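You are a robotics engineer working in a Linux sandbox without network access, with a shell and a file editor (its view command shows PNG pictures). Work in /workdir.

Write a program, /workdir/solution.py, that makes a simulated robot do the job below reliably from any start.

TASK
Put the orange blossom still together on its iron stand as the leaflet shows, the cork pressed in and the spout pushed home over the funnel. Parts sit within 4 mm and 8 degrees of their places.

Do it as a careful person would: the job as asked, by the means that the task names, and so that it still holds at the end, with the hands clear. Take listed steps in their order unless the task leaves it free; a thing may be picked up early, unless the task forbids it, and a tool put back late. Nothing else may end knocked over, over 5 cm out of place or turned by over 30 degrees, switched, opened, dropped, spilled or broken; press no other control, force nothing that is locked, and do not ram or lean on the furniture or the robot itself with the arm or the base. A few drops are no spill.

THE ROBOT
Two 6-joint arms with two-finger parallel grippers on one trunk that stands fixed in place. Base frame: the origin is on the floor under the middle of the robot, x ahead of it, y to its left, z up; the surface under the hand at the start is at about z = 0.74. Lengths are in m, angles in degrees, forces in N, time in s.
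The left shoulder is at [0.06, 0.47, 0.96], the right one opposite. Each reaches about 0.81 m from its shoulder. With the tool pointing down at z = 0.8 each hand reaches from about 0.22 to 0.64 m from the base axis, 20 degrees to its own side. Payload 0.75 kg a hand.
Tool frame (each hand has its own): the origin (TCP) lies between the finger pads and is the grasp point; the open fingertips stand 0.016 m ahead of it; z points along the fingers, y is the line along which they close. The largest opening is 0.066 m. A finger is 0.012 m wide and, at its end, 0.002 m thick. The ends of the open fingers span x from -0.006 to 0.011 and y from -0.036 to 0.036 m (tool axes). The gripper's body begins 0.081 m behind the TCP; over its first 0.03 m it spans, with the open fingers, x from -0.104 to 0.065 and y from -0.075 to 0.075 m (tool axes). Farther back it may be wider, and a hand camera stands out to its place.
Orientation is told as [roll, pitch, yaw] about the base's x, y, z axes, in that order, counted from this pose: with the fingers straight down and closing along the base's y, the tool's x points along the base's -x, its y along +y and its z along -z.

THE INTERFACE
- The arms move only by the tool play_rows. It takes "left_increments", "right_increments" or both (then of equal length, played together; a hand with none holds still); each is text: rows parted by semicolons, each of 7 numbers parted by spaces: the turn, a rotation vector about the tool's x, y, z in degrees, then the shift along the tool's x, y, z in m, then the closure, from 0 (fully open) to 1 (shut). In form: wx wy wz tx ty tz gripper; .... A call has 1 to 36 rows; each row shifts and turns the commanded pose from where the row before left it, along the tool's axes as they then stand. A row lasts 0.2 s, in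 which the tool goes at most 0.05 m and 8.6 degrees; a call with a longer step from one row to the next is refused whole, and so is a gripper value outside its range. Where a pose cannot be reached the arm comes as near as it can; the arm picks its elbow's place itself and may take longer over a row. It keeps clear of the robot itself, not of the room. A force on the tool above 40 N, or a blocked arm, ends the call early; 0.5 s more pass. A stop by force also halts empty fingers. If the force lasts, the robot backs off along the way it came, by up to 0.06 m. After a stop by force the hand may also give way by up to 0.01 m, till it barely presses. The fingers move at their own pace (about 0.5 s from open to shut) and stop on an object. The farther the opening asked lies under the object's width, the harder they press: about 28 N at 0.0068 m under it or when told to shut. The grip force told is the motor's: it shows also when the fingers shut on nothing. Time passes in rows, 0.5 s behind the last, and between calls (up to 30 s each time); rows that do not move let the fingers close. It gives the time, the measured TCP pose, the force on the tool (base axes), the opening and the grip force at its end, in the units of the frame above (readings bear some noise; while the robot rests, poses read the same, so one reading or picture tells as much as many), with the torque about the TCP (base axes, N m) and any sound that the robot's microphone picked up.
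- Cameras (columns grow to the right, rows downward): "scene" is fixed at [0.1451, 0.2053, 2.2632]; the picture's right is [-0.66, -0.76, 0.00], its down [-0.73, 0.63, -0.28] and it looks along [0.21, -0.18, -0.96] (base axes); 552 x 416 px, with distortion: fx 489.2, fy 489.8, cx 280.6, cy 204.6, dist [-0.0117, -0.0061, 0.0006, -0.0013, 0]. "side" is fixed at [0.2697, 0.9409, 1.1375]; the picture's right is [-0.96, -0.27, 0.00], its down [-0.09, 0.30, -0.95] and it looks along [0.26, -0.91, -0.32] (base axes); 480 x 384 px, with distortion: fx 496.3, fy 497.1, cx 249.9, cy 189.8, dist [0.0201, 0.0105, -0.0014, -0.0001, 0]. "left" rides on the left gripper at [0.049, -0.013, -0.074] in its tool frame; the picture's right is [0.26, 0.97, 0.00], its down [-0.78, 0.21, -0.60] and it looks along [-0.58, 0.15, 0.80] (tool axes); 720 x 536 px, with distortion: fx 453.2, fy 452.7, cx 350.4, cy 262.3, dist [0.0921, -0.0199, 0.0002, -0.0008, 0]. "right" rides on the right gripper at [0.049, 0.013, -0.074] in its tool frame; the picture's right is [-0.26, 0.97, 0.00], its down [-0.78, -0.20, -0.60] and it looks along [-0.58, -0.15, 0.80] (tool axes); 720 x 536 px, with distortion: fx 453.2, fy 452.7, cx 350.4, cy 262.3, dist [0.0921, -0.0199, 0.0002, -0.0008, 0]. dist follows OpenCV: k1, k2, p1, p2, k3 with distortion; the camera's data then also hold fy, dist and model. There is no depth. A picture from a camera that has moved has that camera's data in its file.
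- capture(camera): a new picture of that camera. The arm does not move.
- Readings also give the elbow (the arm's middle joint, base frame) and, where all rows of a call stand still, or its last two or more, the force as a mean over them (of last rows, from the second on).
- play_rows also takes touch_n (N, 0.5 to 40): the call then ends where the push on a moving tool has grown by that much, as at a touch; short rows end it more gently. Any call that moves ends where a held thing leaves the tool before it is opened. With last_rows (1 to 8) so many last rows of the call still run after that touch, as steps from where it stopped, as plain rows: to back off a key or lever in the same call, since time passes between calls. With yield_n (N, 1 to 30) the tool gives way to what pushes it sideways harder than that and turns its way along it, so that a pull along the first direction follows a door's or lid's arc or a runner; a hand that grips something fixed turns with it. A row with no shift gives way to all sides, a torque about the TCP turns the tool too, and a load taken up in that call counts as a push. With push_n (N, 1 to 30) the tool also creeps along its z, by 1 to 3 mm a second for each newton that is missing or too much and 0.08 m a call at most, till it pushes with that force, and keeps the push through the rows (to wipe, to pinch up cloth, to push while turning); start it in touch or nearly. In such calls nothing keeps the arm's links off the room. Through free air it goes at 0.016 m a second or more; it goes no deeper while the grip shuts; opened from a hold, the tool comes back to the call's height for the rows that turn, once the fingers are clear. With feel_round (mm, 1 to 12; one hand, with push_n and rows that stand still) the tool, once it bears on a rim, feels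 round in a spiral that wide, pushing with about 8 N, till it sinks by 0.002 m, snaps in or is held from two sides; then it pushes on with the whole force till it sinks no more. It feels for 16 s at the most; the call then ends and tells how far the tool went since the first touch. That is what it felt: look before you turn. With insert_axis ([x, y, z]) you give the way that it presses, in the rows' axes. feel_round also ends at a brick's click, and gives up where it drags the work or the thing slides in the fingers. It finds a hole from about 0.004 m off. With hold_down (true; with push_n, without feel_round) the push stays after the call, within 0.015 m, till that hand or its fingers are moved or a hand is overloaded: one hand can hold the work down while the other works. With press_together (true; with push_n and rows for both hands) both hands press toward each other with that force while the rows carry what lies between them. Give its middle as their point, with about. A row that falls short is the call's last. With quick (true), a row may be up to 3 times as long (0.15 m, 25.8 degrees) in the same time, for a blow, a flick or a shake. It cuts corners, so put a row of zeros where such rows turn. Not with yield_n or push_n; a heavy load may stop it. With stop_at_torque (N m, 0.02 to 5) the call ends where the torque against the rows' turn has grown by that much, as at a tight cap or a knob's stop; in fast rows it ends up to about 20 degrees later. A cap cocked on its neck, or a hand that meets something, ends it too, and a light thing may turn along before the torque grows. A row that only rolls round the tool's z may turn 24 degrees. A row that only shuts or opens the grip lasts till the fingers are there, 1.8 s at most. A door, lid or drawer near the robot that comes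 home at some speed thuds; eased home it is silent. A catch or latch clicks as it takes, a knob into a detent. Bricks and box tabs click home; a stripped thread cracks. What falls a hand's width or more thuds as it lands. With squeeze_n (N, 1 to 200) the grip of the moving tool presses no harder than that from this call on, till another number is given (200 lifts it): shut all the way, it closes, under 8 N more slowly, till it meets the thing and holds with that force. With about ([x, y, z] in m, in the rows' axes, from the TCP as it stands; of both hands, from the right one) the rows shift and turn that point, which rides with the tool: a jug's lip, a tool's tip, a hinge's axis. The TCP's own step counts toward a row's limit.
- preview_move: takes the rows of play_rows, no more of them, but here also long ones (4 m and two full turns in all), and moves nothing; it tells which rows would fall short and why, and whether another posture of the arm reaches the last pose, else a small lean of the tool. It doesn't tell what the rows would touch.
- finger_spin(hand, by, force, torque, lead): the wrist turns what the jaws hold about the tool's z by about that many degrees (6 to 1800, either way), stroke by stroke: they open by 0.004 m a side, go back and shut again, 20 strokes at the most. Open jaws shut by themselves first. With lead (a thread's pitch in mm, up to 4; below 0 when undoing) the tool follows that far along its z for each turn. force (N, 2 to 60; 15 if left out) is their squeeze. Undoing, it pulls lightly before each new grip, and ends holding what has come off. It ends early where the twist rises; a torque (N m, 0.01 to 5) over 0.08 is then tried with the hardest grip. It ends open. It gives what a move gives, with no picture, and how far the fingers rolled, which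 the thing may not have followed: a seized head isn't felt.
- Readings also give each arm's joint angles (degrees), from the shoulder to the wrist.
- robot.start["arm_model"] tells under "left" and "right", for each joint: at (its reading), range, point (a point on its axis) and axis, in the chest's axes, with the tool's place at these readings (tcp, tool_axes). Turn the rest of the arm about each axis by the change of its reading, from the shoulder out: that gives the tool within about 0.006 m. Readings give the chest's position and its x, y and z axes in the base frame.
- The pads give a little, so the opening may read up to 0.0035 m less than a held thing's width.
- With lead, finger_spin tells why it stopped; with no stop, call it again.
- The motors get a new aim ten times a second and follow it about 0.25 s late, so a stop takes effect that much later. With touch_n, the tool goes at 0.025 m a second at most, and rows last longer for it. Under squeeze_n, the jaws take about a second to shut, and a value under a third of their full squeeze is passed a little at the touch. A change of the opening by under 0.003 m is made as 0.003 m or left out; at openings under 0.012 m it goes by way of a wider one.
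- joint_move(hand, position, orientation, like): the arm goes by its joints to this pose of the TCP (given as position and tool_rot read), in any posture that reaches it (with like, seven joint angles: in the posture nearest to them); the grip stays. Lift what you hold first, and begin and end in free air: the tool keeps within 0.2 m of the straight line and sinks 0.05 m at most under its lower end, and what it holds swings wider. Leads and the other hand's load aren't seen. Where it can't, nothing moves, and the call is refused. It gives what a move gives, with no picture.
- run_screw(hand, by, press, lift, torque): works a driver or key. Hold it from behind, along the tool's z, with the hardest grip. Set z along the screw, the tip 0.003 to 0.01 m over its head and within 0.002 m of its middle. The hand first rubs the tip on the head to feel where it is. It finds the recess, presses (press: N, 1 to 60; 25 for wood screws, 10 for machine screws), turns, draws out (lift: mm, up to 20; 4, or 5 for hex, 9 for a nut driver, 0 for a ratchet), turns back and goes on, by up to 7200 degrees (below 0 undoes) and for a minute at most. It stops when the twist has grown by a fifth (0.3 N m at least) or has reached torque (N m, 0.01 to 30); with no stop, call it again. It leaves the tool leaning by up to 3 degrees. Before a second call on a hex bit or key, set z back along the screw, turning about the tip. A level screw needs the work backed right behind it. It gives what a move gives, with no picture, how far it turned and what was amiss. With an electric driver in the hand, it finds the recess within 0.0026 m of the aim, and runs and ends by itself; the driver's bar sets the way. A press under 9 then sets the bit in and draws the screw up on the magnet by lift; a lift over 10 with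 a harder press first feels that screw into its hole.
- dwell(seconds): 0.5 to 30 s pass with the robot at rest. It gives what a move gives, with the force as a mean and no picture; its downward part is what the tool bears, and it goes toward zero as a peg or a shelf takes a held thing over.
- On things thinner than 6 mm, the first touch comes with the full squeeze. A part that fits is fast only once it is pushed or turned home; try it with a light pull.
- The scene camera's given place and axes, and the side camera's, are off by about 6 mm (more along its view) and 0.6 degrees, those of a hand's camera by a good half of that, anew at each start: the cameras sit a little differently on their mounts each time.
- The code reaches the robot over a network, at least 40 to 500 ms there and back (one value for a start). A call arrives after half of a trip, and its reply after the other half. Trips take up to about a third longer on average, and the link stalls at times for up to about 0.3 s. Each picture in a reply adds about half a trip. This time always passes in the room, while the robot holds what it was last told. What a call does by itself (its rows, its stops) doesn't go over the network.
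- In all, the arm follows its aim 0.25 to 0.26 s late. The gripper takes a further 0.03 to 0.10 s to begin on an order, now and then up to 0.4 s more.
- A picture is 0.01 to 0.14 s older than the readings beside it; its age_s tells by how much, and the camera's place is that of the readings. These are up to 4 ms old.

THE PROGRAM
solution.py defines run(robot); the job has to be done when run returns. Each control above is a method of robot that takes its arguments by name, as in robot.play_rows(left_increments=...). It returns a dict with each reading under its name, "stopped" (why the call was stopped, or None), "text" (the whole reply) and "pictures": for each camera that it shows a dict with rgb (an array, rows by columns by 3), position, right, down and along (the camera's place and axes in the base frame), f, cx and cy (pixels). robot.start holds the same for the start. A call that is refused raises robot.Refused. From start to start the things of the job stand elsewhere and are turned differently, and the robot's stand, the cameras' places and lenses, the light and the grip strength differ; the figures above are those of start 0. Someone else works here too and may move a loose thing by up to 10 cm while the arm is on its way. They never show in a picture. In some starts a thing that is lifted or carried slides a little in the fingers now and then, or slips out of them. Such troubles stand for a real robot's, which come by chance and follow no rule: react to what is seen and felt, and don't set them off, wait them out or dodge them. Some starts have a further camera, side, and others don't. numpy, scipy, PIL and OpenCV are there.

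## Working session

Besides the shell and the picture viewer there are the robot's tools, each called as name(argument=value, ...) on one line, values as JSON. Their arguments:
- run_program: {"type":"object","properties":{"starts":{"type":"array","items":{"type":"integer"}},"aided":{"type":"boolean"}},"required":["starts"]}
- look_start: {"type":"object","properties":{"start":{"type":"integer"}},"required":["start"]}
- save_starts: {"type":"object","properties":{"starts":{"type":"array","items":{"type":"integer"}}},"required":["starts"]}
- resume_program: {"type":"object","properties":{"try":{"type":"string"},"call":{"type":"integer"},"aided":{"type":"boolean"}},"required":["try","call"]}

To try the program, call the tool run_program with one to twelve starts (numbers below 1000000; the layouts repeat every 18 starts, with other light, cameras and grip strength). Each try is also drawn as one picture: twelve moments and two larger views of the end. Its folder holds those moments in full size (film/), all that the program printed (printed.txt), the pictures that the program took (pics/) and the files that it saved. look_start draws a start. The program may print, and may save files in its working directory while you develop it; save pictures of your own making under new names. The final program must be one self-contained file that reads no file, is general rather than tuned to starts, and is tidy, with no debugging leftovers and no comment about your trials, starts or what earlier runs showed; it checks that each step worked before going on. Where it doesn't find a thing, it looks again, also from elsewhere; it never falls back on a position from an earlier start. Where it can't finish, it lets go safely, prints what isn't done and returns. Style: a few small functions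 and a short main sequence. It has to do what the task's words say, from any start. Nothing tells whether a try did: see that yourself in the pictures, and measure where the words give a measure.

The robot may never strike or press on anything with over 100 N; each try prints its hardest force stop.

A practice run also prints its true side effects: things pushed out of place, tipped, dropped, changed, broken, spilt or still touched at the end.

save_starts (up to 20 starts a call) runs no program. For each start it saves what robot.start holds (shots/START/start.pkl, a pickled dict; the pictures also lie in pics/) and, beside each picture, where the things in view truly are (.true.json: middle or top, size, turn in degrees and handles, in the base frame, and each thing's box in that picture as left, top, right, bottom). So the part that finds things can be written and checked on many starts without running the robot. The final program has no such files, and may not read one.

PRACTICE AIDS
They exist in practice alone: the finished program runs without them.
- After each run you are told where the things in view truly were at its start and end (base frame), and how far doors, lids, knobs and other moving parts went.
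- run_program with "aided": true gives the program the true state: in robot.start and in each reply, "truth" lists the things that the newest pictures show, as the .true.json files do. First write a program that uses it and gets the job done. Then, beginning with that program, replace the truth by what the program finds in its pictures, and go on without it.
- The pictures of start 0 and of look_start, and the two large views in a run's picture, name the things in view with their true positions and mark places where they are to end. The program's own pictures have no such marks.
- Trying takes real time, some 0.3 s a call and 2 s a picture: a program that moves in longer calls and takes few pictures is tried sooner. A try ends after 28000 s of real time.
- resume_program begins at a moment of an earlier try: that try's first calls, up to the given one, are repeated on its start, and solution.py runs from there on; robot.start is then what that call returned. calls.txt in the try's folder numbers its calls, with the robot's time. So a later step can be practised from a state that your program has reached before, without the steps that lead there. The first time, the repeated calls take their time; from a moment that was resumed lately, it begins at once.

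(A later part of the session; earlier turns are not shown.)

```bash
cd /workdir && cat src/i_plan.py src/j_hands.py
```

```text
# ---------------------------------------------------------------- choosing grips

# One carry of a part: with which arm and grip, and to which pose on which support (None for the table).
Leg = namedtuple("Leg", "ease arm grip support local", defaults=[None] * 4)
STANDOFF = mm(0, 0, -50)
TAKING, LEAVING = 0.028, 0.012   # how much wider than a part the fingers come, and at least go
EASY, DOABLE = 0.75, 0.2
DETOUR = 0.3                     # the ease that is lost by putting a part down on its way
STRONGEST = 12.2                 # N m that a shoulder holds


def easiest(legs):
    return max(legs, key=lambda leg: leg.ease)


def ease_of(arm, tools, gap, room, load=0):
    """How comfortably the arm holds each of the poses: 1 with all room it wants, 0 or less if it can't."""
    angles = arm.solve(tools)
    ease = np.minimum(arm.leeway(angles) / 16 + 0.15, 1)
    if load:
        ease = np.minimum(ease, (STRONGEST - strain(arm.side, angles) - load) / 0.8)
    able = ease > 0.1
    if able.any():
        places, radii, wanted = arm.balls(angles[able], gap)
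        ease[able] = np.minimum(ease[able], (room.around(places, radii) / wanted).min(1))
    return ease


def hand_room(arm, part, gap, floor=0):
    """For each grip, the share of the room wanted that the hand has from the part itself and from a floor."""
    balls = hand_balls(arm.side, gap)
    places = apply(part.at @ part.kind.grips, balls[:, :3])
    free = np.minimum(cKDTree(part.skin()).query(places, distance_upper_bound=0.1)[0], places[..., 2] - floor)
    return ((free - balls[:, 3]) / balls[:, 4]).min(1)


def under(places, radii):
    """Points on the outlines of balls as seen from above, at the height of their lowest point."""
    outline = turn(2, np.arange(0, 360, 15))[:, :3, 0] - UP
    return (places[..., None, :] + radii[:, None, None] * outline).reshape(-1, 3)


def loose_parts(bench):
    return [bench.parts[name] for name in ORDER if bench.parts[name].parent is None]


class Planner:
    """Finds how a part gets to its seat: in one carry, or by way of a place on the table."""

    def __init__(self, bench, part, skip=()):
        self.bench, self.part, self.grips, self.support = bench, part, part.kind.grips, bench.parts[part.kind.support]
        self.room, self.seat = Room(bench, [part, *skip]), self.support.at @ part.kind.seat
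        self.turns, self.weight = 36 if part.round else 1, WEIGHTS.get(part.name, 0)
        self.wide, self.narrow = np.minimum(part.kind.width / 1000 + np.array([TAKING, LEAVING]), WIDEST)
        self.clear = {arm: hand_room(arm, part, (self.wide + self.narrow) / 2) for arm in bench.arms}
        entry = self.seat[:3, :3] @ part.kind.entry[:3, 3]
        self.taking = {arm: self.ease(arm, part.at, self.wide) for arm in bench.arms}
        self.seating = {arm: self.ease(arm, self.seat, self.narrow, way=entry + 0.03 * unit(entry)) for arm in bench.arms}

    def load(self, arm, at):
        """The torque of the part's weight on the shoulder."""
        return self.weight * norm((at[:3, 3] - shoulder(arm.side))[:2])

    def ease(self, arm, at, gap, usable=True, way=0.04 * UP, lifting=True):
        """For each usable grip, the ease of coming to the part at this pose and of taking it that way from there."""
        ease = np.where(usable & (self.clear[arm] > DOABLE), np.minimum(self.clear[arm], 1), -1.0)
        for shift, back in ((0.0015 * UP, UPRIGHT), (0, STANDOFF), (way, UPRIGHT)):
            left = ease > 0.1
            if left.any():
                tools = shifted(at, shift) @ self.grips[left] @ back
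                ease[left] = np.minimum(ease[left], ease_of(arm, tools, gap, self.room, lifting * self.load(arm, at)))
        return ease

    def any_turn(self, ease):
        """Grips that differ only by a turn of a round part are as good as the best of them."""
        return np.tile(ease.reshape(self.turns, -1).max(0), self.turns)

    def leg(self, arm, taking, leaving, support, local):
        """The best carry by one arm, from the ease of each grip at both ends."""
        start, whim = self.any_turn(taking), 1 + 0.2 * self.bench.whim(len(taking))
        lean = 1 + self.grips[:, :3, 2] @ local[2, :3]
        last = np.argmax(np.minimum(start, leaving) * whim + 0.1 * (start + leaving) - 0.25 * lean)
        styles = len(taking) // self.turns
        first = last % styles + styles * np.argmax((taking * whim)[last % styles::styles])
        grip = self.grips[first]
        return Leg(min(taking[first], leaving[last]), arm, grip, support, local @ self.grips[last] @ inv(grip))

    def to_table(self, at):
        """The best carry to a pose on the table."""
        return easiest(self.leg(arm, ease, self.ease(arm, at, self.narrow, self.any_turn(ease) > DOABLE), None, at)
                       for arm, ease in self.taking.items())

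    def to_seat(self, at):
        """The best carry from a pose to the seat."""
        return easiest(self.leg(arm, self.ease(arm, at, self.wide, self.any_turn(ease) > DOABLE), ease,
                                self.support, self.part.kind.seat) for arm, ease in self.seating.items())

    def places(self, keep_off=()):
        """Poses on free spots of the table: near, roomy ones on the side of the part's seat first."""
        part, (low, high) = self.part, self.bench.top
        rest = part.kind.rests[int(part.name == "spout" and part.at[2, 1] < 0)]
        skin = apply(rest, part.shape.skin)
        outline = skin[ConvexHull(skin[:, :2]).vertices] * (1, 1, 0)
        footprint = thinned(np.vstack([outline * share for share in (1, 0.7, 0.35)]), 0.012)
        x, y, yaw = grid(*(np.arange(a, b, 0.015) for a, b in zip(low, high)), range(0, 360, 360 if part.round else 30))
        turned = pose(np.c_[x, y, 0 * x + TABLE]) @ turn(2, yaw)
        points = apply(turned, footprint)[..., :2]
        taken = np.vstack([self.room.tree.data, *(off[off[:, 2] < TABLE + skin[:, 2].max()] for off in keep_off)])
        free = cKDTree(thinned(taken[:, :2], 0.004)).query(points, distance_upper_bound=0.05)[0].min(1)
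        usable = np.flatnonzero((free > 0.012) & ((points > low + 0.005) & (points < high)).all((1, 2)))
        side = -1 if part.name in ("cooler", "cork", "lid") else 1
        away = np.linalg.norm(turned[:, :2, 3] - shoulder(side)[:2], axis=1)
        cost = np.hypot(x - part.at[0, 3], y - part.at[1, 3]) - 4 * np.minimum(free, 0.05) + 3 * np.maximum(away - 0.56, 0)
        usable = usable[np.argsort(cost[usable] + 0.03 * self.bench.whim(len(usable)))]
        return turned[usable[distinct(x[usable] // 0.04, y[usable] // 0.04, yaw[usable])]] @ rest

    def staging(self, worth, keep_off=()):
        """The carry to the first place that is easy to get to and worth enough, else to the best one."""
        best = Leg(-1)
        enough = min(EASY, *(0.9 * max(ease.max() for ease in end.values()) for end in (self.taking, self.seating)))
        for count, at in enumerate(self.places(keep_off)):
            leg = self.to_table(at)
            if leg.ease > max(best.ease, 0):
                best = easiest([best, leg._replace(ease=min(leg.ease, worth(at)))])
            if best.ease >= max(enough - count / 4000, DOABLE):
                break
        return best

    def plan(self):
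        """The first carry of the easiest way to the seat."""
        direct = self.to_seat(self.part.at)
        if direct.ease > np.clip(max(ease.max() for ease in self.taking.values()) - DETOUR, DOABLE, 0.35):
            return direct
        staged = self.staging(lambda at: self.to_seat(at).ease)
        return staged if staged.ease > direct.ease + (DETOUR if direct.ease > DOABLE else 0.05) else direct

    def foresight(self):
        """The planner for the time when the stand is in place, and all earlier parts are on it."""
        bench, before = self.bench, self.bench.doubt.save()
        bench.parts["stand"].local = bench.berth
        for name in ORDER[:ORDER.index(self.part.name)]:
            bench.parts[name].put(bench.parts[KINDS[name].support], KINDS[name].seat, 0)
        later = Planner(bench, self.part, loose_parts(bench))
        bench.doubt.restore(before)
        return later

    def aside(self, keep_off=()):
        """The carry to a spot from where the part can go on to its seat later, or at least to the other hand now."""
        later, now = self.foresight(), copy.copy(self)
        now.seating = self.seating = later.seating
        return self.staging(lambda at: max(later.to_seat(at).ease, now.to_seat(at).ease - DETOUR, DOABLE + 0.01), keep_off)

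    def resting(self, arm):
        """Where the arm can put down the part that it holds."""
        def ease(at):
            tools = at @ np.array([arm.grip, arm.grip @ STANDOFF])
            return ease_of(arm, tools, self.narrow, self.room, self.load(arm, at)).min()
        places = (at @ turn(2, yaw) for at in self.places() for yaw in range(0, 360, 30 if self.part.round else 360))
        best = Leg(0)
        for at in places:
            best = easiest([best, Leg(ease(at), local=at)])
            if best.ease > EASY:
                break
        if best.local is None:
            raise Trouble(f"there is no room to put the {self.part.name} down")
        return best.local

    def roomiest(self):
        """Of the grips that also fit on the table, the one that is easiest at the seat."""
        legs = []
        for arm, ease in self.seating.items():
            ease = np.minimum(ease, self.any_turn(hand_room(arm, self.part, self.wide, TABLE)))
            legs.append(Leg(ease.max(), arm, self.grips[ease.argmax()]))
        return easiest(legs)

    def hindrances(self):
        """The loose parts that leave the hand too little room at the seat, and the points that it needs."""
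        loose = [part for part in loose_parts(self.bench) if part is not self.part]
        ease, arm, grip, *_ = Planner(self.bench, self.part, loose).roomiest()
        places, radii, wanted = arm.balls(arm.solve(self.seat @ grip @ np.array([UPRIGHT, STANDOFF])), self.narrow)
        near = [part for part in loose if ((cKDTree(part.skin()).query(places)[0] - radii) / wanted).min() < 0.7]
        return near if self.roomiest().ease < 0.6 * ease else [], [under(places, radii + wanted)]

    def drag(self):
        """The pull that brings the part near enough to lift it, unless it is: arm, grip, track and parts in the way."""
        part, arm = self.part, self.bench.arms[int(self.part.at[1, 3] < 0)]
        start = self.ease(arm, part.at, self.wide, lifting=False)
        if max(ease.max() for ease in self.taking.values()) >= min(0.4, 0.7 * start.max()):
            return None
        others = [other for other in self.bench.parts.values() if other is not part]
        pins, best = (part.at @ self.grips)[:, :3, 3] - part.at[:3, 3], (-np.inf, None)
        for far, off in zip(*grid(np.arange(0.04, 0.19, 0.02), range(-60, 61, 15))):
            way = level(heading(shoulder(arm.side) - part.middle()) + off)
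            track = shifted(part.at, np.outer(np.linspace(0, far, 7), way))
            lane = cKDTree(apply(track[1:], thinned(part.shape.skin, 0.008)).reshape(-1, 3))
            swept = [other for other in others if lane.query(other.skin(), distance_upper_bound=0.02)[0].min() < 0.014]
            if set(swept) <= set(loose_parts(self.bench)):
                end = np.minimum(self.ease(arm, track[3], self.narrow, start > 0.1, lifting=False),
                                 self.ease(arm, track[-1], self.narrow, start > 0.1))
                merit = start + np.minimum(end, EASY) + 3 * pins @ way - DETOUR * len(swept) - far
                merit[end < DOABLE] = -np.inf
                if merit.max() > best[0]:
                    best = (merit.max(), (arm, self.grips[merit.argmax()], track, swept))
        return best[1]


# ---------------------------------------------------------------- finding, taking and leaving parts

def missing(bench):
    return [bench.parts[name] for name in ("stand", *ORDER) if bench.parts[name].lost]


def survey(bench):
    """Looks for the parts that are lost: first where they were, then all over the table."""
    spots = [(*part.middle()[:2], 0.38) for part in missing(bench) if part.middle()[2] > 0]
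    for x, reach in ((0.4, 0.45), (0.6, 0.45), (0.5, 0.33)):
        spots += [(x, y * side, reach) for side in (1, -1) for y in (0.5, 0.25, 0.02)]
    bench.surveyed = False
    try:
        for x, y, reach in spots:
            if missing(bench) or bench.top is None and x < 0.5:
                arm = bench.arms[int(y < 0)]
                bench.park(bench.other(arm))
                bench.watch(arm, np.array([x, y, TABLE]), reach, 70)
                bench.look(arm)
    finally:
        bench.surveyed = True
    if missing(bench):
        raise Trouble(f"the {missing(bench)[0].name} can't be found")


def misfit(part, at):
    """How far a part is off a pose: its middle across and along the vertical, and its turn where that shows."""
    off = part.middle() - apply(at, part.shape.middle)
    return norm(off[:2]), off[2], max(angle(part.at[:3, i], at[:3, i]) for i in ((2,) if part.round else (0, 2)))


def inspect(bench, part):
    """Finds a part on the table afresh and from close by, till two findings agree."""
    for _ in range(3):
        survey(bench)
        before, arm = part.at, bench.arms[int(part.middle()[1] < 0)]
        along = [heading(way * before[:3, 0]) for way in (1, -1) if part.name == "cooler"]
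        bench.park(bench.other(arm))
        bench.watch(arm, part.middle(), 0.2 + 1.3 * part.shape.radius, 55, along)
        part.lost = True
        if part not in bench.look(arm):
            part.lost = False
            part.lost = part not in bench.look(arm, SURE)
        across, _, turned = misfit(part, before)
        if not part.lost and across < 0.012 and turned < 12:
            return
    raise Trouble(f"it isn't clear how the {part.name} lies")


def review(bench, part):
    """Looks at a part on the still from several sides; tells whether it showed from two."""
    bearings = [heading(part.at[:3, 0]) + side for side in (-90, 90) if part.name == "spout"]
    reach, steepness, shown = 0.16 + 1.3 * part.shape.radius, 65 if part.name == "sieve" else 25, 0
    for arm in 2 * bench.arms:
        bearings.append(bench.watch(arm, part.middle(), reach, steepness, bearings[-2:]))
        shown += part in bench.look(arm, (FAIR + SURE) / 2)
        if shown == 2:
            return True
    return False


def sight(bench, arm, part):
    """Makes sure that a part is still where it was, and finds its place more exactly."""
    before = part.at
    if part not in bench.look(arm) or misfit(part, before)[0] > 0.02:
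        raise Trouble(f"the {part.name} isn't where it was")


def take(bench, arm, part, grip):
    """Closes the hand on a part."""
    bench.park(bench.other(arm))
    arm.opening = min(part.kind.width / 1000 + TAKING, WIDEST)
    bench.travel(arm, part.at @ grip @ STANDOFF)
    sight(bench, arm, part)
    bench.move({arm: part.at @ grip @ mm(0, 0, -24)}, 0.01, 0.003, tries=2)
    sight(bench, arm, part)
    bench.move({arm: part.at @ grip @ mm(0, 0, -8)}, 0.006)
    bench.move({arm: part.at @ grip}, within=0.002, tries=3)
    bench.grip(arm, 0)
    arm.hold(part, grip)
    if not arm.holds():
        raise Trouble(f"the fingers missed the {part.name}")


def way_out(bench, part):
    """The shift that takes a part out of its seat if it is in it, else up."""
    seat = bench.parts[part.kind.support].at @ part.kind.seat
    entry, off = seat[:3, :3] @ part.kind.entry[:3, 3], (part.at - seat)[:3, 3]
    way = unit(entry)
    if norm(np.cross(off, way)) < 0.015 and -0.01 < off @ way < norm(entry) + 0.01:
        return entry + (0.025 - off @ way) * way
    return 0.03 * UP


def lift(bench, arm):
    """Lifts the part just taken, and sees how it hangs in the fingers."""
    bench.move({arm: shifted(arm.tool.at, way_out(bench, arm.held))}, 0.006, 0.008, tries=3)
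    arm.tool.loosen(WOBBLE)
    if not arm.holds():
        raise Trouble(f"the {arm.held.name} didn't come along")
    bench.look(arm)


def let_go(bench, arm, support):
    """Gives the part's weight to its support, opens the fingers as wide as there is room, and draws back."""
    part = arm.held
    bench.relax(arm)
    part.put(support, inv(support.at) @ part.at if support else part.at, spread(2, (1.5, 1.5, 0 if part.round else 2)))
    arm.held, part.fallen = None, False
    arm.tool.loosen(WOBBLE)
    gaps = np.minimum(part.kind.width / 1000 + np.linspace(LEAVING, TAKING, 3), WIDEST)
    room, tools = Room(bench, [part]), arm.tool.at @ np.array([UPRIGHT, STANDOFF])
    bench.grip(arm, max(gaps, key=lambda gap: min(ease_of(arm, tools, gap, room).min(), 0.7) + 5 * gap))
    back_off(bench, arm)


def back_off(bench, arm):
    """Draws the fingers back from what lies between them."""
    tool = arm.tool.at
    rise = 0.012 * (UP - tool[2, 1] * tool[:3, 1])
    corners = np.array([tool, shifted(tool @ mm(0, 0, -6), rise), shifted(tool @ STANDOFF, rise)])
    bench.follow({arm: strung(arm.solve(corners), 0.008)})


def set_down(bench, arm, at):
    """Puts the held part down on the table."""
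    bench.travel(arm, shifted(at, 0.04 * UP) @ arm.grip)
    arm.pad.loosen(SLIP / 2)
    bench.look(arm)
    bench.move({arm: shifted(at, 0.01 * UP) @ arm.grip}, 0.008, 0.003, tries=2)
    for height in (0.003, -0.003, -0.003):
        bench.move({arm: shifted(at, height * UP) @ arm.grip}, 0.003)
    let_go(bench, arm, None)
    bench.look(arm)


def pull(bench, arm, part, grip, track):
    """Slides a part along a track on the table."""
    take(bench, arm, part, grip)
    for at in (*track[1:], track[-1]):
        bench.move({arm: at @ grip}, 0.006)
    let_go(bench, arm, None)
```

```bash
cd /workdir && cat src/k_seat.py src/m_main.py
```

```text
# ---------------------------------------------------------------- seating parts

HARDEST = 36   # N, as the motors tell it
TIP = mm(4, 0, 16)


def ideal(part):
    """A part's pose if it and all under it sat just in the middle of their seats."""
    return ideal(part.parent) @ part.kind.seat if part.parent else part.at


def displaced(bench):
    """Whether the stand is still empty, and has left the place to which it was brought."""
    stand = bench.parts["stand"]
    return bench.parts[ORDER[0]].parent is not stand and (stand.lost or misfit(stand, bench.berth)[0] > 0.025)


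class Seating:
    """Brings a held part into its seat, under the other hand's camera."""

    def __init__(self, bench, leg):
        self.bench, self.leg, self.arm, self.helper, self.part = bench, leg, leg.arm, bench.other(leg.arm), leg.arm.held
        entry = self.part.kind.seat[:3, :3] @ self.part.kind.entry[:3, 3]
        self.way, self.depth, self.bearings = unit(entry), norm(entry), []
        self.end = 0.001 if self.part.name == "cork" else -0.002   # the cork is pressed home later

    def target(self, off):
        """The part's pose that far short of its seat. Once inside, it leans to the side where the still's axis is."""
        support = self.leg.support
        stacked = off < self.depth - 0.003 and not self.part.kind.seat[:2, 3].any()
        inward = np.clip((ideal(support) - support.at)[:3, 3], -0.0012, 0.0012) * (1, 1, 0)
        return shifted(support.at @ pose(off * self.way) @ self.leg.local, stacked * inward)

    def offset(self):
        """How far the part's foot is short of its seat and beside the way to it, and how far the part is turned."""
        along = (apply(inv(self.leg.support.at), self.part.at[:3, 3]) - self.leg.local[:3, 3]) @ self.way
        return along, norm((self.part.at - self.target(along))[:3, 3]), misfit(self.part, self.target(0))[2]

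    def advance(self, off, pace=0.003):
        self.bench.move({self.arm: self.target(off) @ self.arm.grip}, pace)

    def watch(self, off):
        """Takes the other hand's camera to a new view of the part's foot."""
        reach = 0.15 + 1.3 * self.part.shape.radius
        self.bearings.append(self.bench.watch(self.helper, self.target(off)[:3, 3], reach, 25, self.bearings[-2:]))

    def look(self, slip=SLIP / 4):
        """Finds the part and its support with both hands' cameras, allowing for a slide in the fingers."""
        stand, seen = self.bench.parts["stand"], []
        for more in (1, 4, 10):
            if self.part not in seen:
                self.arm.pad.loosen(slip * more)
            elif more > 1:
                stand.loosen(more * spread((2, 2, 0), (0, 0, 1)))
            seen = self.bench.look(self.helper) + self.bench.look(self.arm)
            if not self.arm.holds():
                raise Trouble(f"the {self.part.name} has left the fingers")
            if displaced(self.bench):
                raise Trouble("the stand isn't where it was")
            if self.part in seen and (self.leg.support in seen or self.leg.support.parent in seen):
                return
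        raise Trouble(f"the {self.part.name} doesn't show over its seat")

    def line_up(self):
        """Holds the part just off its entry, as seen from two sides."""
        for off, slip in ((0.018, SLIP / 2), (0.007, SLIP / 4)):
            self.watch(self.depth + off)
            self.look(slip)
            self.advance(self.depth + off, 0.006)
        for _ in range(5):
            self.look()
            along, across, turned = self.offset()
            if across < 0.0014 and along < self.depth + 0.009 and turned < 2.5:
                return
            self.advance(self.depth + 0.005)

    def lower(self):
        """Moves the part in by short steps, till it goes no farther."""
        stuck = 0
        for _ in range(30):
            before = self.offset()[0]
            self.advance(max(before - (0.006 if before > self.depth - 0.008 else 0.01), self.end))
            stuck = stuck + 1 if before - self.offset()[0] < 0.0015 else 0
            if stuck == 2 or self.offset()[0] < self.end + 0.0007:
                break
        self.arm.tool.loosen(WOBBLE / 2)

    def rise(self, off):
        self.bench.relax(self.arm)
        way = self.leg.support.at[:3, :3] @ self.way
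        self.bench.move({self.arm: shifted(self.arm.tool.at, way * (off - self.offset()[0]))})

    def true_enough(self, attempt):
        """Whether the part lies well enough in its seat, asking less with each attempt."""
        _, across, turned = self.offset()
        swung = abs(heading((inv(self.target(0)) @ self.part.at)[:3, 0])) * (self.part.name == "cooler")
        return self.bench.snapped and self.part.name == "cork" or (
            across < 0.002 + 0.0005 * attempt and turned < 3.5 + 0.5 * attempt and swung < 1 + 0.5 * attempt)

    def run(self):
        """Seats the part and lets it go once it is seen to sit; tells whether it still shows then."""
        self.bench.travel(self.arm, self.target(self.depth + 0.04) @ self.arm.grip)
        self.line_up()
        for attempt in range(5):
            self.lower()
            self.look(SLIP / 2)
            home = self.offset()[0] < max(self.end + 0.003, 0.0025)
            if home and self.true_enough(attempt):
                let_go(self.bench, self.arm, self.leg.support)
                settle(self.leg.support)
                return self.part in self.bench.look(self.helper) + self.bench.look(self.arm)
            self.rise(0.005 if home else self.depth + 0.016)
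            if not home:
                self.line_up()
        raise Trouble(f"the {self.part.name} doesn't go into its seat")


def sits(bench, part, slack=0):
    """Whether a part is in its seat."""
    support = bench.parts[part.kind.support]
    across, height, turned = misfit(part, support.at @ part.kind.seat)
    widest = 0.0027 if part.name == "spout" else 0.0035
    return part.parent is support and across < widest + slack and abs(height) < 0.004 and turned < 6.5


def settle(part):
    """Takes a part in its seat and those under it to stand square, but perhaps nudged a little."""
    if part.parent is None:
        return part.loosen(spread((1, 1, 0), (0, 0, 0.5)))
    settle(part.parent)
    seat, middle = part.kind.seat, part.shape.middle
    shift = np.clip(apply(part.local, middle) - apply(seat, middle), -0.003, 0.003) * (1, 1, 0)
    yaw = 0 if part.round else heading(part.local[:3, 0])
    unsure = spread((1.2, 1.2, 0.4), (0.15, 0.15, 0 if part.round else 1.5))
    part.put(part.parent, shifted(seat @ turn(2, yaw), shift), spread(1.5, 4) if part.name == "spout" else unsure)


def carry(bench, part, leg):
    """Takes a part to the end of a leg; tells whether it was seen in its seat then."""
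    if leg.ease < 0.1:
        raise Trouble(f"no hand can carry the {part.name}")
    take(bench, leg.arm, part, leg.grip)
    lift(bench, leg.arm)
    return Seating(bench, leg).run() if leg.support else set_down(bench, leg.arm, leg.local)


def make_ready(bench, part):
    """Finds a part on the table, and slides it nearer if it is too heavy to lift at arm's length."""
    inspect(bench, part)
    drag = Planner(bench, part).drag()
    if drag:
        arm, grip, track, swept = drag
        for other in swept:
            persist(bench, put_aside, other, [apply(track, part.shape.skin * (1, 1, 0)).reshape(-1, 3)])
        pull(bench, arm, part, grip, track)
        inspect(bench, part)


def put_aside(bench, part, keep_off=()):
    make_ready(bench, part)
    carry(bench, part, Planner(bench, part).aside(keep_off))
    return True


def sort_out(bench, part):
    """While the still isn't yet in the way, moves a part to where one hand can later take it to its seat."""
    ease = Planner(bench, part).foresight().to_seat(part.at).ease
    if ease > 0.35 or Planner(bench, part).aside().ease < ease + 0.15:
        return True
    return not put_aside(bench, part)


def found_seated(bench, part):
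    """Has a close look at a part that may be on its support already; tells whether it sits."""
    settle(part.parent)
    part.loosen(spread(3, 3))
    if not review(bench, part):
        give_up_for_lost(part)
    return sits(bench, part)


def bring(bench, part):
    """Makes room at a part's seat and carries it there, or a stage nearer; tells whether it sits."""
    survey(bench)
    if displaced(bench):
        persist(bench, shift_stand, bench.parts["stand"])
    hindering, keep_off = Planner(bench, part).hindrances()
    for other in hindering:
        persist(bench, put_aside, other, keep_off)
    if part.parent is None:
        make_ready(bench, part)
    return carry(bench, part, Planner(bench, part).plan()) and sits(bench, part)


def fit(bench, part):
    """Tries to get a part into its seat; tells whether it sits."""
    seated = part.parent and found_seated(bench, part) or bring(bench, part)
    if seated:
        settle(part)
    return seated


def press_down(bench, arm):
    """Pushes down harder and harder, till something snaps home or gives way."""
    start, arm.bare_sag = arm.tool.at, arm.sag
    for _ in range(45):
        sunk = (start - arm.tool.at)[2, 3]
        if bench.snapped or sunk > 0.014 or abs(arm.force[2]) > HARDEST:
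            break
        bench.move({arm: shifted(start, -(sunk + 0.003) * UP)}, 0.002)
    bench.relax(arm)
    bench.move({arm: shifted(arm.tool.at, 0.04 * UP)}, 0.008)


def press_cork(bench, cork):
    """Presses the cork home from above, with the fingertips; tells whether it has snapped in."""
    if bench.snapped:
        return True
    if bench.troubles:
        persist(bench, fit, cork)
    tools = mm(0, 0, 27) @ pointing(*grid(range(0, 360, 15), (0, 10, 20, 30), (0, 180))) @ inv(TIP)
    room = Room(bench, [cork])
    eases = {arm: np.minimum(*(ease_of(arm, cork.at @ mm(0, 0, z) @ tools, 0.03, room) for z in (0, 40)))
             - 0.5 * tools[:, 2, 2] + 0.05 * bench.whim(len(tools)) for arm in bench.arms}
    arm = max(eases, key=lambda arm: eases[arm].max())
    tool = tools[eases[arm].argmax()]
    bench.park(bench.other(arm))
    arm.opening = 0.03
    bench.travel(arm, cork.at @ mm(0, 0, 40) @ tool)
    sight(bench, arm, cork)
    bench.move({arm: cork.at @ mm(0, 0, 14) @ tool}, 0.008, 0.003, tries=2)
    sight(bench, arm, cork)
    bench.grip(arm, 0.004)
    bench.move({arm: cork.at @ mm(0, 0, 5) @ tool}, within=0.002, tries=3)
    press_down(bench, arm)
    settle(cork)
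    if not bench.snapped:
        raise Trouble("the cork didn't snap home")
    return True


# ---------------------------------------------------------------- when something goes wrong

def give_up_for_lost(part):
    """Takes a part to have fallen on the table, somewhere under where it was."""
    part.put(None, shifted(part.at, (TABLE - part.skin()[:, 2].min()) * UP), 0)
    part.lost = part.fallen = True


def mourn(bench, part):
    """Allows for a part that has left the fingers: it may lie in or on its seat if it was over that."""
    support = bench.parts.get(part.kind.support)
    if support and misfit(part, support.at @ part.kind.seat)[0] < 0.02 + 0.5 * part.shape.radius:
        part.put(support, part.kind.seat, spread((8, 8, 5), (6, 6, 0 if part.round else 10)))
    else:
        give_up_for_lost(part)


def put_back(bench, arm):
    """Gets rid of a held part: leaves it where it rests, else puts it down on the table."""
    part, support = arm.held, bench.parts.get(arm.held.kind.support)
    across, height, turned = misfit(part, support.at @ part.kind.seat) if support else (np.inf,) * 3
    if across < 0.006 and height < 0.004 and turned < 10:
        let_go(bench, arm, support)
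    elif support is None or part.skin()[:, 2].min() < TABLE + 0.006:
        let_go(bench, arm, None)
    else:
        bench.relax(arm)
        lift(bench, arm)
        set_down(bench, arm, Planner(bench, part).resting(arm))


def free_hands(bench):
    """Gets both hands empty and clear of what they were at."""
    for arm in bench.arms:
        if arm.holds():
            put_back(bench, arm)
        elif arm.held or arm.opening < WIDEST:
            if arm.held:
                mourn(bench, arm.held)
            arm.held = None
            bench.relax(arm)
            bench.grip(arm, max(arm.opening, arm.gap + LEAVING))
            back_off(bench, arm)
    return True


def persist(bench, step, *details):
    """Repeats a step till it tells that it is done, and sorts out what goes wrong meanwhile."""
    before, tidy, why = bench.troubles, True, "it doesn't come out right"
    for _ in range(10):
        try:
            if not tidy:
                free_hands(bench)
            tidy = True
            if step(bench, *details):
                bench.troubles = before
                return
        except Trouble as trouble:
            bench.troubles, tidy, why = bench.troubles + 1, False, trouble
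            print(f"Trying again: {why}.")
    raise Failure(why)


# ---------------------------------------------------------------- the job

def get_ready(bench):
    """Learns how the cameras sit, and where everything lies."""
    if not bench.troubles:
        for arm in bench.arms:
            bench.calibrate(arm)
    survey(bench)
    covered = np.vstack([part.skin() for part in bench.parts.values() if not part.lost])
    bench.top = free_top(bench.robot.start["pictures"]["scene"], covered)
    return True


def look_over(bench):
    """Checks the finished still, and seats again what has shifted and carries nothing; tells whether all sits."""
    parts = [bench.parts[name] for name in ORDER]
    for part in parts:
        part.loosen(spread(1.5, 1))
    if not review(bench, parts[-1]):
        persist(bench, fit, parts[-1])
    for part in parts:
        if part.name in ("lid", "funnel", "spout") and not sits(bench, part):
            persist(bench, fit, part)
            return False
        if not sits(bench, part, 0.001):
            raise Trouble(f"the {part.name} doesn't sit well")
    return True


def withdraw(bench):
    for arm in bench.arms:
        arm.opening = WIDEST
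        bench.park(arm)
    return True


def run(robot):
    bench = Bench(robot)
    steps = [("finding the parts", get_ready), ("placing the stand", shift_stand, bench.parts["stand"])]
    steps += [(f"laying out the {name}", sort_out, bench.parts[name]) for name in ("cork", "bottle", "funnel", "spout")]
    for name in ORDER:
        steps.append((f"seating the {name}", fit, bench.parts[name]))
        if name == "cork":
            steps.append(("pressing the cork in", press_cork, bench.parts[name]))
    steps.append(("the last check", look_over))
    try:
        while steps:
            persist(bench, *steps[0][1:])
            del steps[0]
    except Failure as why:
        print(f"Giving up: {why}. Not done: {', '.join(step[0] for step in steps)}.")
    try:
        persist(bench, free_hands) if steps else None
        persist(bench, withdraw)
    except Failure as why:
        print(f"The hands could not be drawn clear: {why}.")
```

```bash
cd /workdir && cat src/l_stand.py; cat dev/hook.py; cat build.py
```

```text
# ---------------------------------------------------------------- sliding the stand to where both arms reach it

BOILER_AT, STAND_HEADING = 0.485 - 0.01j, np.radians(85)   # places on the table are complex numbers here
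GYRATION = 0.075                                           # of the stand's friction on the table
# Ways of shifting the stand, as arrays over many of them: its place and heading so far, the cost, which
# parts it sweeps, and for each pull the arm, the grip, and the places and headings along it.
Ways = namedtuple("Ways", "place yaw cost swept arms grips places yaws")


def some(ways, which):
    return Ways(*(values[which] for values in ways))


def stand_poses(place, yaw):
    return pose(np.stack([place.real, place.imag, np.full(place.shape, TABLE)], -1)) @ turn(2, np.degrees(yaw))


def pulled(place, yaw, pin, stroke, steps=10):
    """The places and headings of the stand while a pin on it is pulled straight."""
    track = [(place, yaw)]
    for _ in range(steps):
        lever = pin * np.exp(1j * yaw)
        yaw = yaw + (lever.conj() * stroke / steps).imag / (GYRATION ** 2 + abs(lever) ** 2)
        place = place + lever + stroke / steps - pin * np.exp(1j * yaw)
        track.append((place, yaw))
    return (np.stack(values, -1) for values in zip(*track))


class Shifting:
    """Searches for the fewest pulls that bring the stand into place, with the fewest parts to put aside."""

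    def __init__(self, bench, fixed):
        self.bench, self.stand, self.rng = bench, bench.parts["stand"], np.random.default_rng(bench.troubles)
        self.others = [part for part in bench.parts.values() if part is not self.stand and not part.lost]
        self.spots = np.array([complex(*part.middle()[:2]) for part in self.others])
        self.radii = np.array([np.percentile(np.linalg.norm((part.skin() - part.middle())[:, :2], axis=1), 98) for part in self.others])
        self.tops = np.array([part.skin()[:, 2].max() for part in self.others])
        self.late = np.array([part.name in ORDER[-3:] for part in self.others])
        self.fixed = np.array([part.name in fixed for part in self.others])
        self.bother = 0.7 + 1.5 * ((self.tops > TABLE + 0.06) & ~self.late)
        x = self.stand.skin()[:, 0]
        self.limits = min(bench.top[0][0], x.min() - 0.005), max(bench.top[1][0], x.max() + 0.005)
        self.grips = self.stand.kind.grips
        self.usable = [np.flatnonzero(hand_room(arm, self.stand, 0.025, TABLE) > 0.4) for arm in bench.arms]

    def gaps(self, place, yaw):
        """The room between the stand and each of the other things."""
        q = (self.spots - place[..., None]) * np.exp(-1j * yaw[..., None])
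        x = np.clip(q.real, -0.1, 0.1)
        return np.hypot(q.real - x, np.maximum(abs(q.imag) - 0.0257 + 0.0816 * x, 0)) - 0.0295 - self.radii

    def misplacement(self, ways):
        off = ways.place + SEATS[0] / 1000 * np.exp(1j * ways.yaw) - BOILER_AT
        return (off.real / 0.025) ** 2 + (off.imag / 0.035) ** 2 + (wrap(np.degrees(ways.yaw - STAND_HEADING)) / 20) ** 2

    def in_the_way(self, ways):
        """The parts that are swept, or would be left too near a seat."""
        big, small = (ways.place + x / 1000 * np.exp(1j * ways.yaw) for x in SEATS)
        crowding = (abs(self.spots - big[..., None]) < 0.15) | (abs(self.spots - small[..., None]) < self.radii + 0.06) & self.late
        return (ways.swept | crowding) & ~self.fixed

    def reaches(self, arms, tools):
        """Whether each arm gets through its row of poses, with no joint swinging round on the way."""
        left, right = self.bench.arms
        angles = np.where(arms[:, None, None], right.solve(tools), left.solve(tools))
        return (left.leeway(angles) > 6).all(1) & (abs(np.diff(angles, axis=1)) < 60).all((1, 2))

    def within_limits(self, places, yaws):
        corners = np.array([-0.1 - 0.034j, -0.1 + 0.034j, 0.1 - 0.018j, 0.1 + 0.018j])
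        x = (places[..., None] + np.exp(1j * yaws)[..., None] * corners).real
        return (x.min((1, 2)) - 0.03 > self.limits[0]) & (x.max((1, 2)) + 0.03 < self.limits[1])

    @staticmethod
    def hands(tools):
        """Balls that hold the hand, with room to spare, as it comes, pulls and leaves: their places and radii."""
        hand = hand_balls(0, 0.03)[np.r_[1:FINGER_BALLS:3, FINGER_BALLS:FINGER_BALLS + 11]]
        return apply(np.concatenate([tools, tools[:, [0, -1]] @ STANDOFF], 1), hand[:, :3]), hand[:, 3] + 0.7 * hand[:, 4] + 0.004

    def sweeps(self, places, yaws, tools):
        """Which of the other things the stand or the hand would come too near in each pull."""
        gaps, margin = self.gaps(places, yaws), 0.008 + 0.08 * abs(places - places[:, :1])[..., None]
        swept = (gaps < np.minimum(gaps[:, :1] - 0.002, margin)).any(1)
        balls, room = self.hands(tools)
        flat = balls[..., :2] @ (1, 1j)
        for k, (spot, radius, top) in enumerate(zip(self.spots, self.radii, self.tops)):
            swept[:, k] |= ((abs(flat - spot) < radius + room) & (balls[..., 2] < top + room)).any((1, 2))
        return swept

    def random_pulls(self, ways, count):
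        """Pulls that start from the ways and head more or less for the goal: which way, arm, grip, pin and stroke."""
        rng, i, arms = self.rng, self.rng.integers(len(ways.cost), size=2 * count), np.repeat((0, 1), count)
        grips = np.concatenate([rng.choice(usable, count) for usable in self.usable])
        able = self.reaches(arms, (stand_poses(ways.place[i], ways.yaw[i]) @ self.grips[grips])[:, None])
        i, arms, grips = (np.repeat(values[able], 3) for values in (i, arms, grips))
        pins = (self.grips @ PAD)[grips, :2, 3] @ (1, 1j)
        direct = BOILER_AT + (pins - SEATS[0] / 1000) * np.exp(1j * STAND_HEADING) - ways.place[i] - pins * np.exp(1j * ways.yaw[i])
        stray = rng.choice((0.012, 0.03, 0.1), len(i))
        return i, arms, grips, pins, direct * (1 - 8 * stray * rng.random(len(i))) + stray * (rng.normal(size=(len(i), 2)) @ (1, 1j))

    def extend(self, ways):
        """Many ways that are one pull longer."""
        i, arms, grips, pins, strokes = self.random_pulls(ways, 20000)
        places, yaws = pulled(ways.place[i], ways.yaw[i], pins, strokes)
        tools = stand_poses(places[:, ::5], yaws[:, ::5]) @ self.grips[grips, None]
        able = self.reaches(arms, tools) & self.within_limits(places, yaws)
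        i, arms, grips, strokes, places, yaws, tools = (values[able] for values in (i, arms, grips, strokes, places, yaws, tools))
        swept = ways.swept[i] | self.sweeps(places, yaws, tools)
        history = (np.concatenate([old[i], new[:, None]], 1) for old, new in zip(ways[4:], (arms, grips, places, yaws)))
        longer = Ways(places[:, -1], yaws[:, -1], ways.cost[i] + 1 + 2 * abs(strokes), swept, *history)
        return some(longer, ~(swept & self.fixed).any(1))

    def plan(self):
        """The best way found, as a single one of Ways."""
        at, none = self.stand.at, np.zeros((1, 0), int)
        ways = Ways(np.array([complex(*at[:2, 3])]), np.radians([heading(at[:3, 0])]), np.zeros(1),
                    np.zeros((1, len(self.others)), bool), none, none, np.zeros((1, 0, 11)), np.zeros((1, 0, 11)))
        found = []
        for pulls in range(6):
            total = ways.cost + self.misplacement(ways) + self.in_the_way(ways) @ self.bother
            found += [(total[i], some(ways, i)) for i in np.argsort(total)[:1]]
            if not len(total) or pulls == 5 or min(cost for cost, _ in found) < pulls + 1.2:
                return min(found, key=lambda way: way[0])[1]
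            ways = some(ways, np.argsort(ways.cost + 0.6 * np.sqrt(self.misplacement(ways)) + 0.7 * ways.swept @ self.bother))
            ways = self.extend(some(ways, distinct(ways.place.real // 0.015, ways.place.imag // 0.015, ways.yaw // 0.15)[:300]))

    def keep_off(self, way):
        """Points where no part should be put."""
        outline = thinned(self.stand.shape.skin, 0.015) * 1.1
        tracks = stand_poses(np.append(way.places, way.place), np.append(way.yaws, way.yaw))
        hands = self.hands(stand_poses(way.places, way.yaws) @ self.grips[way.grips, None])
        seats = apply(tracks[-1], [(x / 1000, 0, 0) for x in SEATS])
        return [apply(tracks, outline * (1, 1, 0)).reshape(-1, 3), under(*hands), under(seats, np.array([0.13, 0.055]))]

    def blocking(self, way):
        """The parts to put aside, the tallest first."""
        return sorted(itertools.compress(self.others, self.in_the_way(way)), key=lambda part: -part.skin()[:, 2].max())

    def stuck(self, way):
        """The names of those among them for which there is no room."""
        before, names = self.bench.doubt.save(), []
        for part in self.blocking(way):
            leg = Planner(self.bench, part).aside(self.keep_off(way))
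            if leg.ease < DOABLE:
                names.append(part.name)
            else:
                part.local = leg.local
        self.bench.doubt.restore(before)
        return names


def plan_shift(bench):
    """The way of the stand, the parts to put aside first, and where they must not go."""
    fixed = [*BLOCKS]
    while True:
        shifting = Shifting(bench, fixed)
        way = shifting.plan()
        bench.berth = stand_poses(way.place, way.yaw)
        stuck = shifting.stuck(way)
        if not stuck:
            return way, shifting.blocking(way), shifting.keep_off(way)
        fixed += stuck


def shift_stand(bench, stand):
    """Clears the stand's way and gives it one pull; tells whether it is in place."""
    inspect(bench, stand)
    way, blocking, keep_off = plan_shift(bench)
    for part in blocking:
        persist(bench, put_aside, part, keep_off)
    if len(way.arms):
        track = stand_poses(way.places[0], way.yaws[0])
        pull(bench, bench.arms[way.arms[0]], stand, stand.kind.grips[way.grips[0]], track)
    return not len(way.arms)
import pickle,time,base64,zlib,traceback
np.set_printoptions(precision=1,suppress=True,linewidth=200,sign=' ')
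_print=print
class Dev:
    limit=1200; step=0; skip=0; depth=0; troubles=[]; calls=0; pics=0; t0=time.time(); truth={}; clock=0; f=open('log.txt','w'); tape=[]; force={}; errs={}
def log(*a):
    _print('%3d %4.0f'%(Dev.calls,Dev.clock),*a,file=Dev.f,flush=True)
class Rec:
    def __init__(s,r): s.r=r; s.start=r.start; s.Refused=r.Refused
    def __getattr__(s,n):
        def f(**k):
            d=getattr(s.r,n)(**k); Dev.calls+=1; Dev.clock=d.get('clock',Dev.clock)
            if 'truth' in d and n=='capture': Dev.truth={TRUE_NAMES[t['name']]:t for t in (d['truth']['things'] if isinstance(d['truth'],dict) else d['truth']) if t['name'] in TRUE_NAMES}
            for h in('left','right'):
                if h+'_contact_force' in d: Dev.force[h]=np.array(d[h+'_contact_force'])
            for key in d:
                if 'sound' in key or 'heard' in key: log('SOUND',key,d[key])
            if d.get('stopped'): log('STOP',d['stopped'])
            Dev.last=d; Dev.tape.append(('reply',Dev.calls,n,k,{a:v for a,v in d.items() if a not in('pictures','text','truth')}))
            if Dev.calls>Dev.limit: raise SystemError('call limit')
            return d
        return f
def snapshot(b):
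    T=b.doubt.things
    return dict(P=b.doubt.P.astype('f8'),things=[(T.index(t.parent) if t.parent else None,t.local) for t in T],lost={k:p.lost for k,p in b.parts.items()},
        arms=[dict(aim=a.aim,sag=a.sag,bare_sag=a.bare_sag,slack=a.slack,opening=a.opening,gap=a.gap,held=a.held and a.held.name,read=a.joints.read) for a in b.arms],
        top=getattr(b,'top',None),surveyed=b.surveyed,calls=Dev.calls,pics=Dev.pics,step=Dev.step,snapped=b.snapped,berth=b.berth,fallen={k:p.fallen for k,p in b.parts.items()})
def revive(b,s):
    while len(b.doubt.things)<len(s['things']): Thing(b.doubt)
    T=b.doubt.things; b.doubt.P=s['P'].copy()
    for t,(p,l) in zip(T,s['things']): t.parent,t.local=(None if p is None else T[p]),l
    for k,v in s['lost'].items(): b.parts[k].lost=v
    for a,d in zip(b.arms,s['arms']):
        d=dict(d); a.joints.read=d.pop('read'); h=d.pop('held'); a.held=h and b.parts[h]; a.__dict__.update(d)
    b.top=s['top']; b.surveyed=s['surveyed']; Dev.calls=s['calls']; Dev.pics=s['pics']; Dev.skip=s['step']; b.snapped=s['snapped']; b.berth=s['berth']
    for k,v in s['fallen'].items(): b.parts[k].fallen=v
def mark(b,name):
    pickle.dump(snapshot(b),open('snap_%04d.pkl'%Dev.calls,'wb')); log('=====',name); name in('end','inspect') and pickle.dump(Dev.tape,open('tape.pkl','wb'))
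def _hook(b,arm,view,scores,shown,lost):
    Dev.pics+=1; sc=b.scenery(arm)
    im=overlay(view,sc[:-1],sc); nm=lambda t:getattr(t,'name','f')
    txt=' '.join('%s %.2f'%(nm(t)[:5],s) for t,s in scores.items())+''.join(' +'+p.name for p in lost if not p.lost)
    label(im,'%d %s '%(Dev.calls,arm.name[0])+txt); cv2.imwrite('o%04d.jpg'%Dev.calls,im,[1,85])
    extra=''
    if any(p.lost for p in lost): extra+=' LOST '+','.join(p.name for p in lost if p.lost)
    Dev.errs.update({k:1000*(b.parts[k].middle()-apply(b.parts[k].at,b.parts[k].shape.middle)+apply(b.parts[k].at,np.array(CENTRES[k])/1000)-t['centre']) for k,t in Dev.truth.items() if not b.parts[k].lost})
    p=getattr(Dev,'part',None)
    if p is not None and p.name in Dev.truth and not p.lost:
        t=Dev.truth[p.name]; extra+=' | err %s tilt %.1f/%.1f'%(Dev.errs[p.name],angle(p.at[:3,2],UP),t['tilt'])
        if p.name in('cooler','spout','stand'): extra+=' yaw %.1f/%.1f'%(heading(p.at[:3,0]),t['yaw'])
        s=p.kind.support
        if s in Dev.errs and norm((p.middle()-b.parts[s].middle())[:2])<0.16:
            extra+=' rel %s'%(Dev.errs[p.name]-Dev.errs[s])
    if p is not None and p.kind.support and not p.lost:
        o=p.middle()-apply(b.parts[p.kind.support].at@p.kind.seat,p.shape.middle)
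        if norm(o)<0.1: extra+=' off %s'%(1000*o)
    for a in b.arms:
        if a.held is not None: c=change(PAD,a.pad.local); extra+=' pad %s'%np.r_[c[:3]*1000,np.degrees(c[3:])]
    log('look',arm.name[0],txt+extra)
    pic=Dev.last['pictures'][arm.name]; cam=pose(pic['position'],np.c_[pic['right'],pic['down'],pic['along']])
    Dev.tape.append(('look',Dev.calls,arm.name,view.lens.at,{k:p.at for k,p in b.parts.items() if not p.lost},[f.at for a in b.arms for f in a.fingers],sc[-1].balls,
        {k:v for k,v in pic.items() if k!='rgb'},cam,links(arm.side,arm.joints.read)[6],{nm(t):s for t,s in scores.items()},Dev.truth,[a.held and a.held.name for a in b.arms]))
    cv2.imwrite('r%04d.png'%Dev.calls,pic['rgb'][:,:,::-1])
Bench.hook=_hook
def _wrap(cls,name,after=None,before=None):
    f=getattr(cls,name) if cls else globals()[name]
    def g(*a,**k):
        if before: before(*a,**k)
        r=f(*a,**k)
        if after: after(r,*a,**k)
        return r
    if cls: setattr(cls,name,g)
    else: globals()[name]=g
def _followed(r,b,paths,**k):
  for arm,path in paths.items():
    want=b.arms and arm.joints.parent.at@links(arm.side,path[-1])[6]@arm.tool.local; c=change(want,arm.tool.at)
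    log('  go',arm.name[0],len(path),'at',np.round(arm.tool.at[:3,3]*1000).astype(int),'miss',c[:3]*1000,'%.1fd'%np.degrees(norm(c[3:])),'sag',arm.sag,'F',arm.force,'gap %.1f'%(arm.gap*1000))
_wrap(Bench,'follow',_followed)
def _played(r,b,paths,**k):
    for a,p in paths.items(): Dev.tape.append(('play',Dev.calls,a.name,joints_for(a.side,a.aim),a.joints.read.copy(),np.array(p)-a.joints.local,a.held and a.held.name,Dev.force[a.name],Dev.clock))
_wrap(Bench,'play',_played)
_wrap(Bench,'grip',lambda r,b,arm,*a,**k:log('grip',arm.name[0],'gap %.1f'%(arm.gap*1000),'force',Dev.last[arm.name+'_gripper_force']))
def _carry(b,part,leg):
    Dev.part=part
    if leg.arm is None: return log('LEG none')
    T=part.at@leg.grip; E=(leg.support.at if leg.support else UPRIGHT)@leg.local@leg.grip
    log('LEG',part.name,leg.arm.name,'ease %.2f'%leg.ease,'to',leg.support.name if leg.support else leg.local[:2,3]*1000,'tilt %.0f az %.0f -> tilt %.0f az %.0f'%(angle(T[:3,2],-UP),heading(T[:3,2]),angle(E[:3,2],-UP),heading(E[:3,2])))
_wrap(None,'carry',None,_carry)
for _n in('take','set_down','let_go','inspect','free_hands','review'): _wrap(None,_n,None,lambda b,*a,_n=_n,**k:mark(b,_n))
for _n in('press_down','press_cork','look_over'): _wrap(None,_n,None,lambda b,*a,_n=_n,**k:mark(b,_n))
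for _n in('run','lower','rise'): _wrap(Seating,_n,None,lambda s,*a,_n=_n,**k:mark(s.bench,'seat.'+_n))
_wrap(Seating,'look',lambda r,s,*a:log('offset %.1f %.1f turned %.1f'%tuple(np.array(s.offset())*(1000,1000,1))))
def _part(b,p,*a): Dev.part=p
_wrap(None,'inspect',None,_part)
def _sat(r,b,p,*a):
    if p.parent: log('SITS',p.name,r,'%.1f %.1f %.1f'%tuple(np.array(misfit(p,b.parts[p.kind.support].at@p.kind.seat))*(1000,1000,1)))
_wrap(None,'sits',_sat)
def _pull(b,arm,part,grip,track):
    Dev.part=part; log('LEG pull',part.name,arm.name,*['%s %.0f'%(1000*t[:2,3],heading(t[:3,0])) for t in track[[0,-1]]])
_wrap(None,'pull',None,_pull)
def print(*a):
    log(*a); Dev.troubles.append(str(a[0]))
_persist=persist
def persist(b,step,*details):
    if Dev.depth==0:
        Dev.step+=1
        if Dev.step<Dev.skip: return
        if Dev.step==Dev.skip and any(a.held for a in b.arms): free_hands(b)
    def guarded(b,*d):
        if d: Dev.part=d[0]
        try: return step(b,*d)
        except (Trouble,Failure,SystemError): raise
        except Exception as e: log('BUG',traceback.format_exc()); raise Trouble('BUG %r'%e)
    log('STEP',step.__name__,*[d.name for d in details[:1]]); Dev.depth+=1
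    try: _persist(b,guarded,*details)
    finally: Dev.depth-=1
_init=Bench.__init__
def _begin(b,robot):
    _init(b,robot); Dev.bench=b
    if 'SNAP' in globals(): revive(b,pickle.loads(zlib.decompress(base64.b64decode(SNAP[min(SNAP,key=lambda t:abs(t-robot.start['clock']))]))))
Bench.__init__=_begin
_run=run
def run(robot):
    try: _run(Rec(robot))
    except Exception: log(traceback.format_exc()); _print(traceback.format_exc()[-200:])
    mark(Dev.bench,'end'); _print(Dev.calls,'calls',len(Dev.troubles),'troubles',*[t[:120] for t in Dev.troubles if t.startswith('Giv')])
import sys,glob,base64,zlib,os
src=''.join(open(f).read() for f in sorted(glob.glob('/workdir/src/*.py'))); snaps={}
for extra in sys.argv[1:]:
    if extra.endswith('.pkl'):
        call=int(extra[-8:-4]); t=[float(l.split()[1]) for l in open(os.path.dirname(extra)+'/calls.txt') if l.split()[0]==str(call)][0]
        snaps[t]=base64.b64encode(zlib.compress(open(extra,'rb').read())).decode()
    else: src+='\n\n'+open('/workdir/dev/'+extra+'.py').read()
if snaps: src+='\nSNAP=%r\n'%snaps
open('/workdir/solution.py','w').write(src)
```

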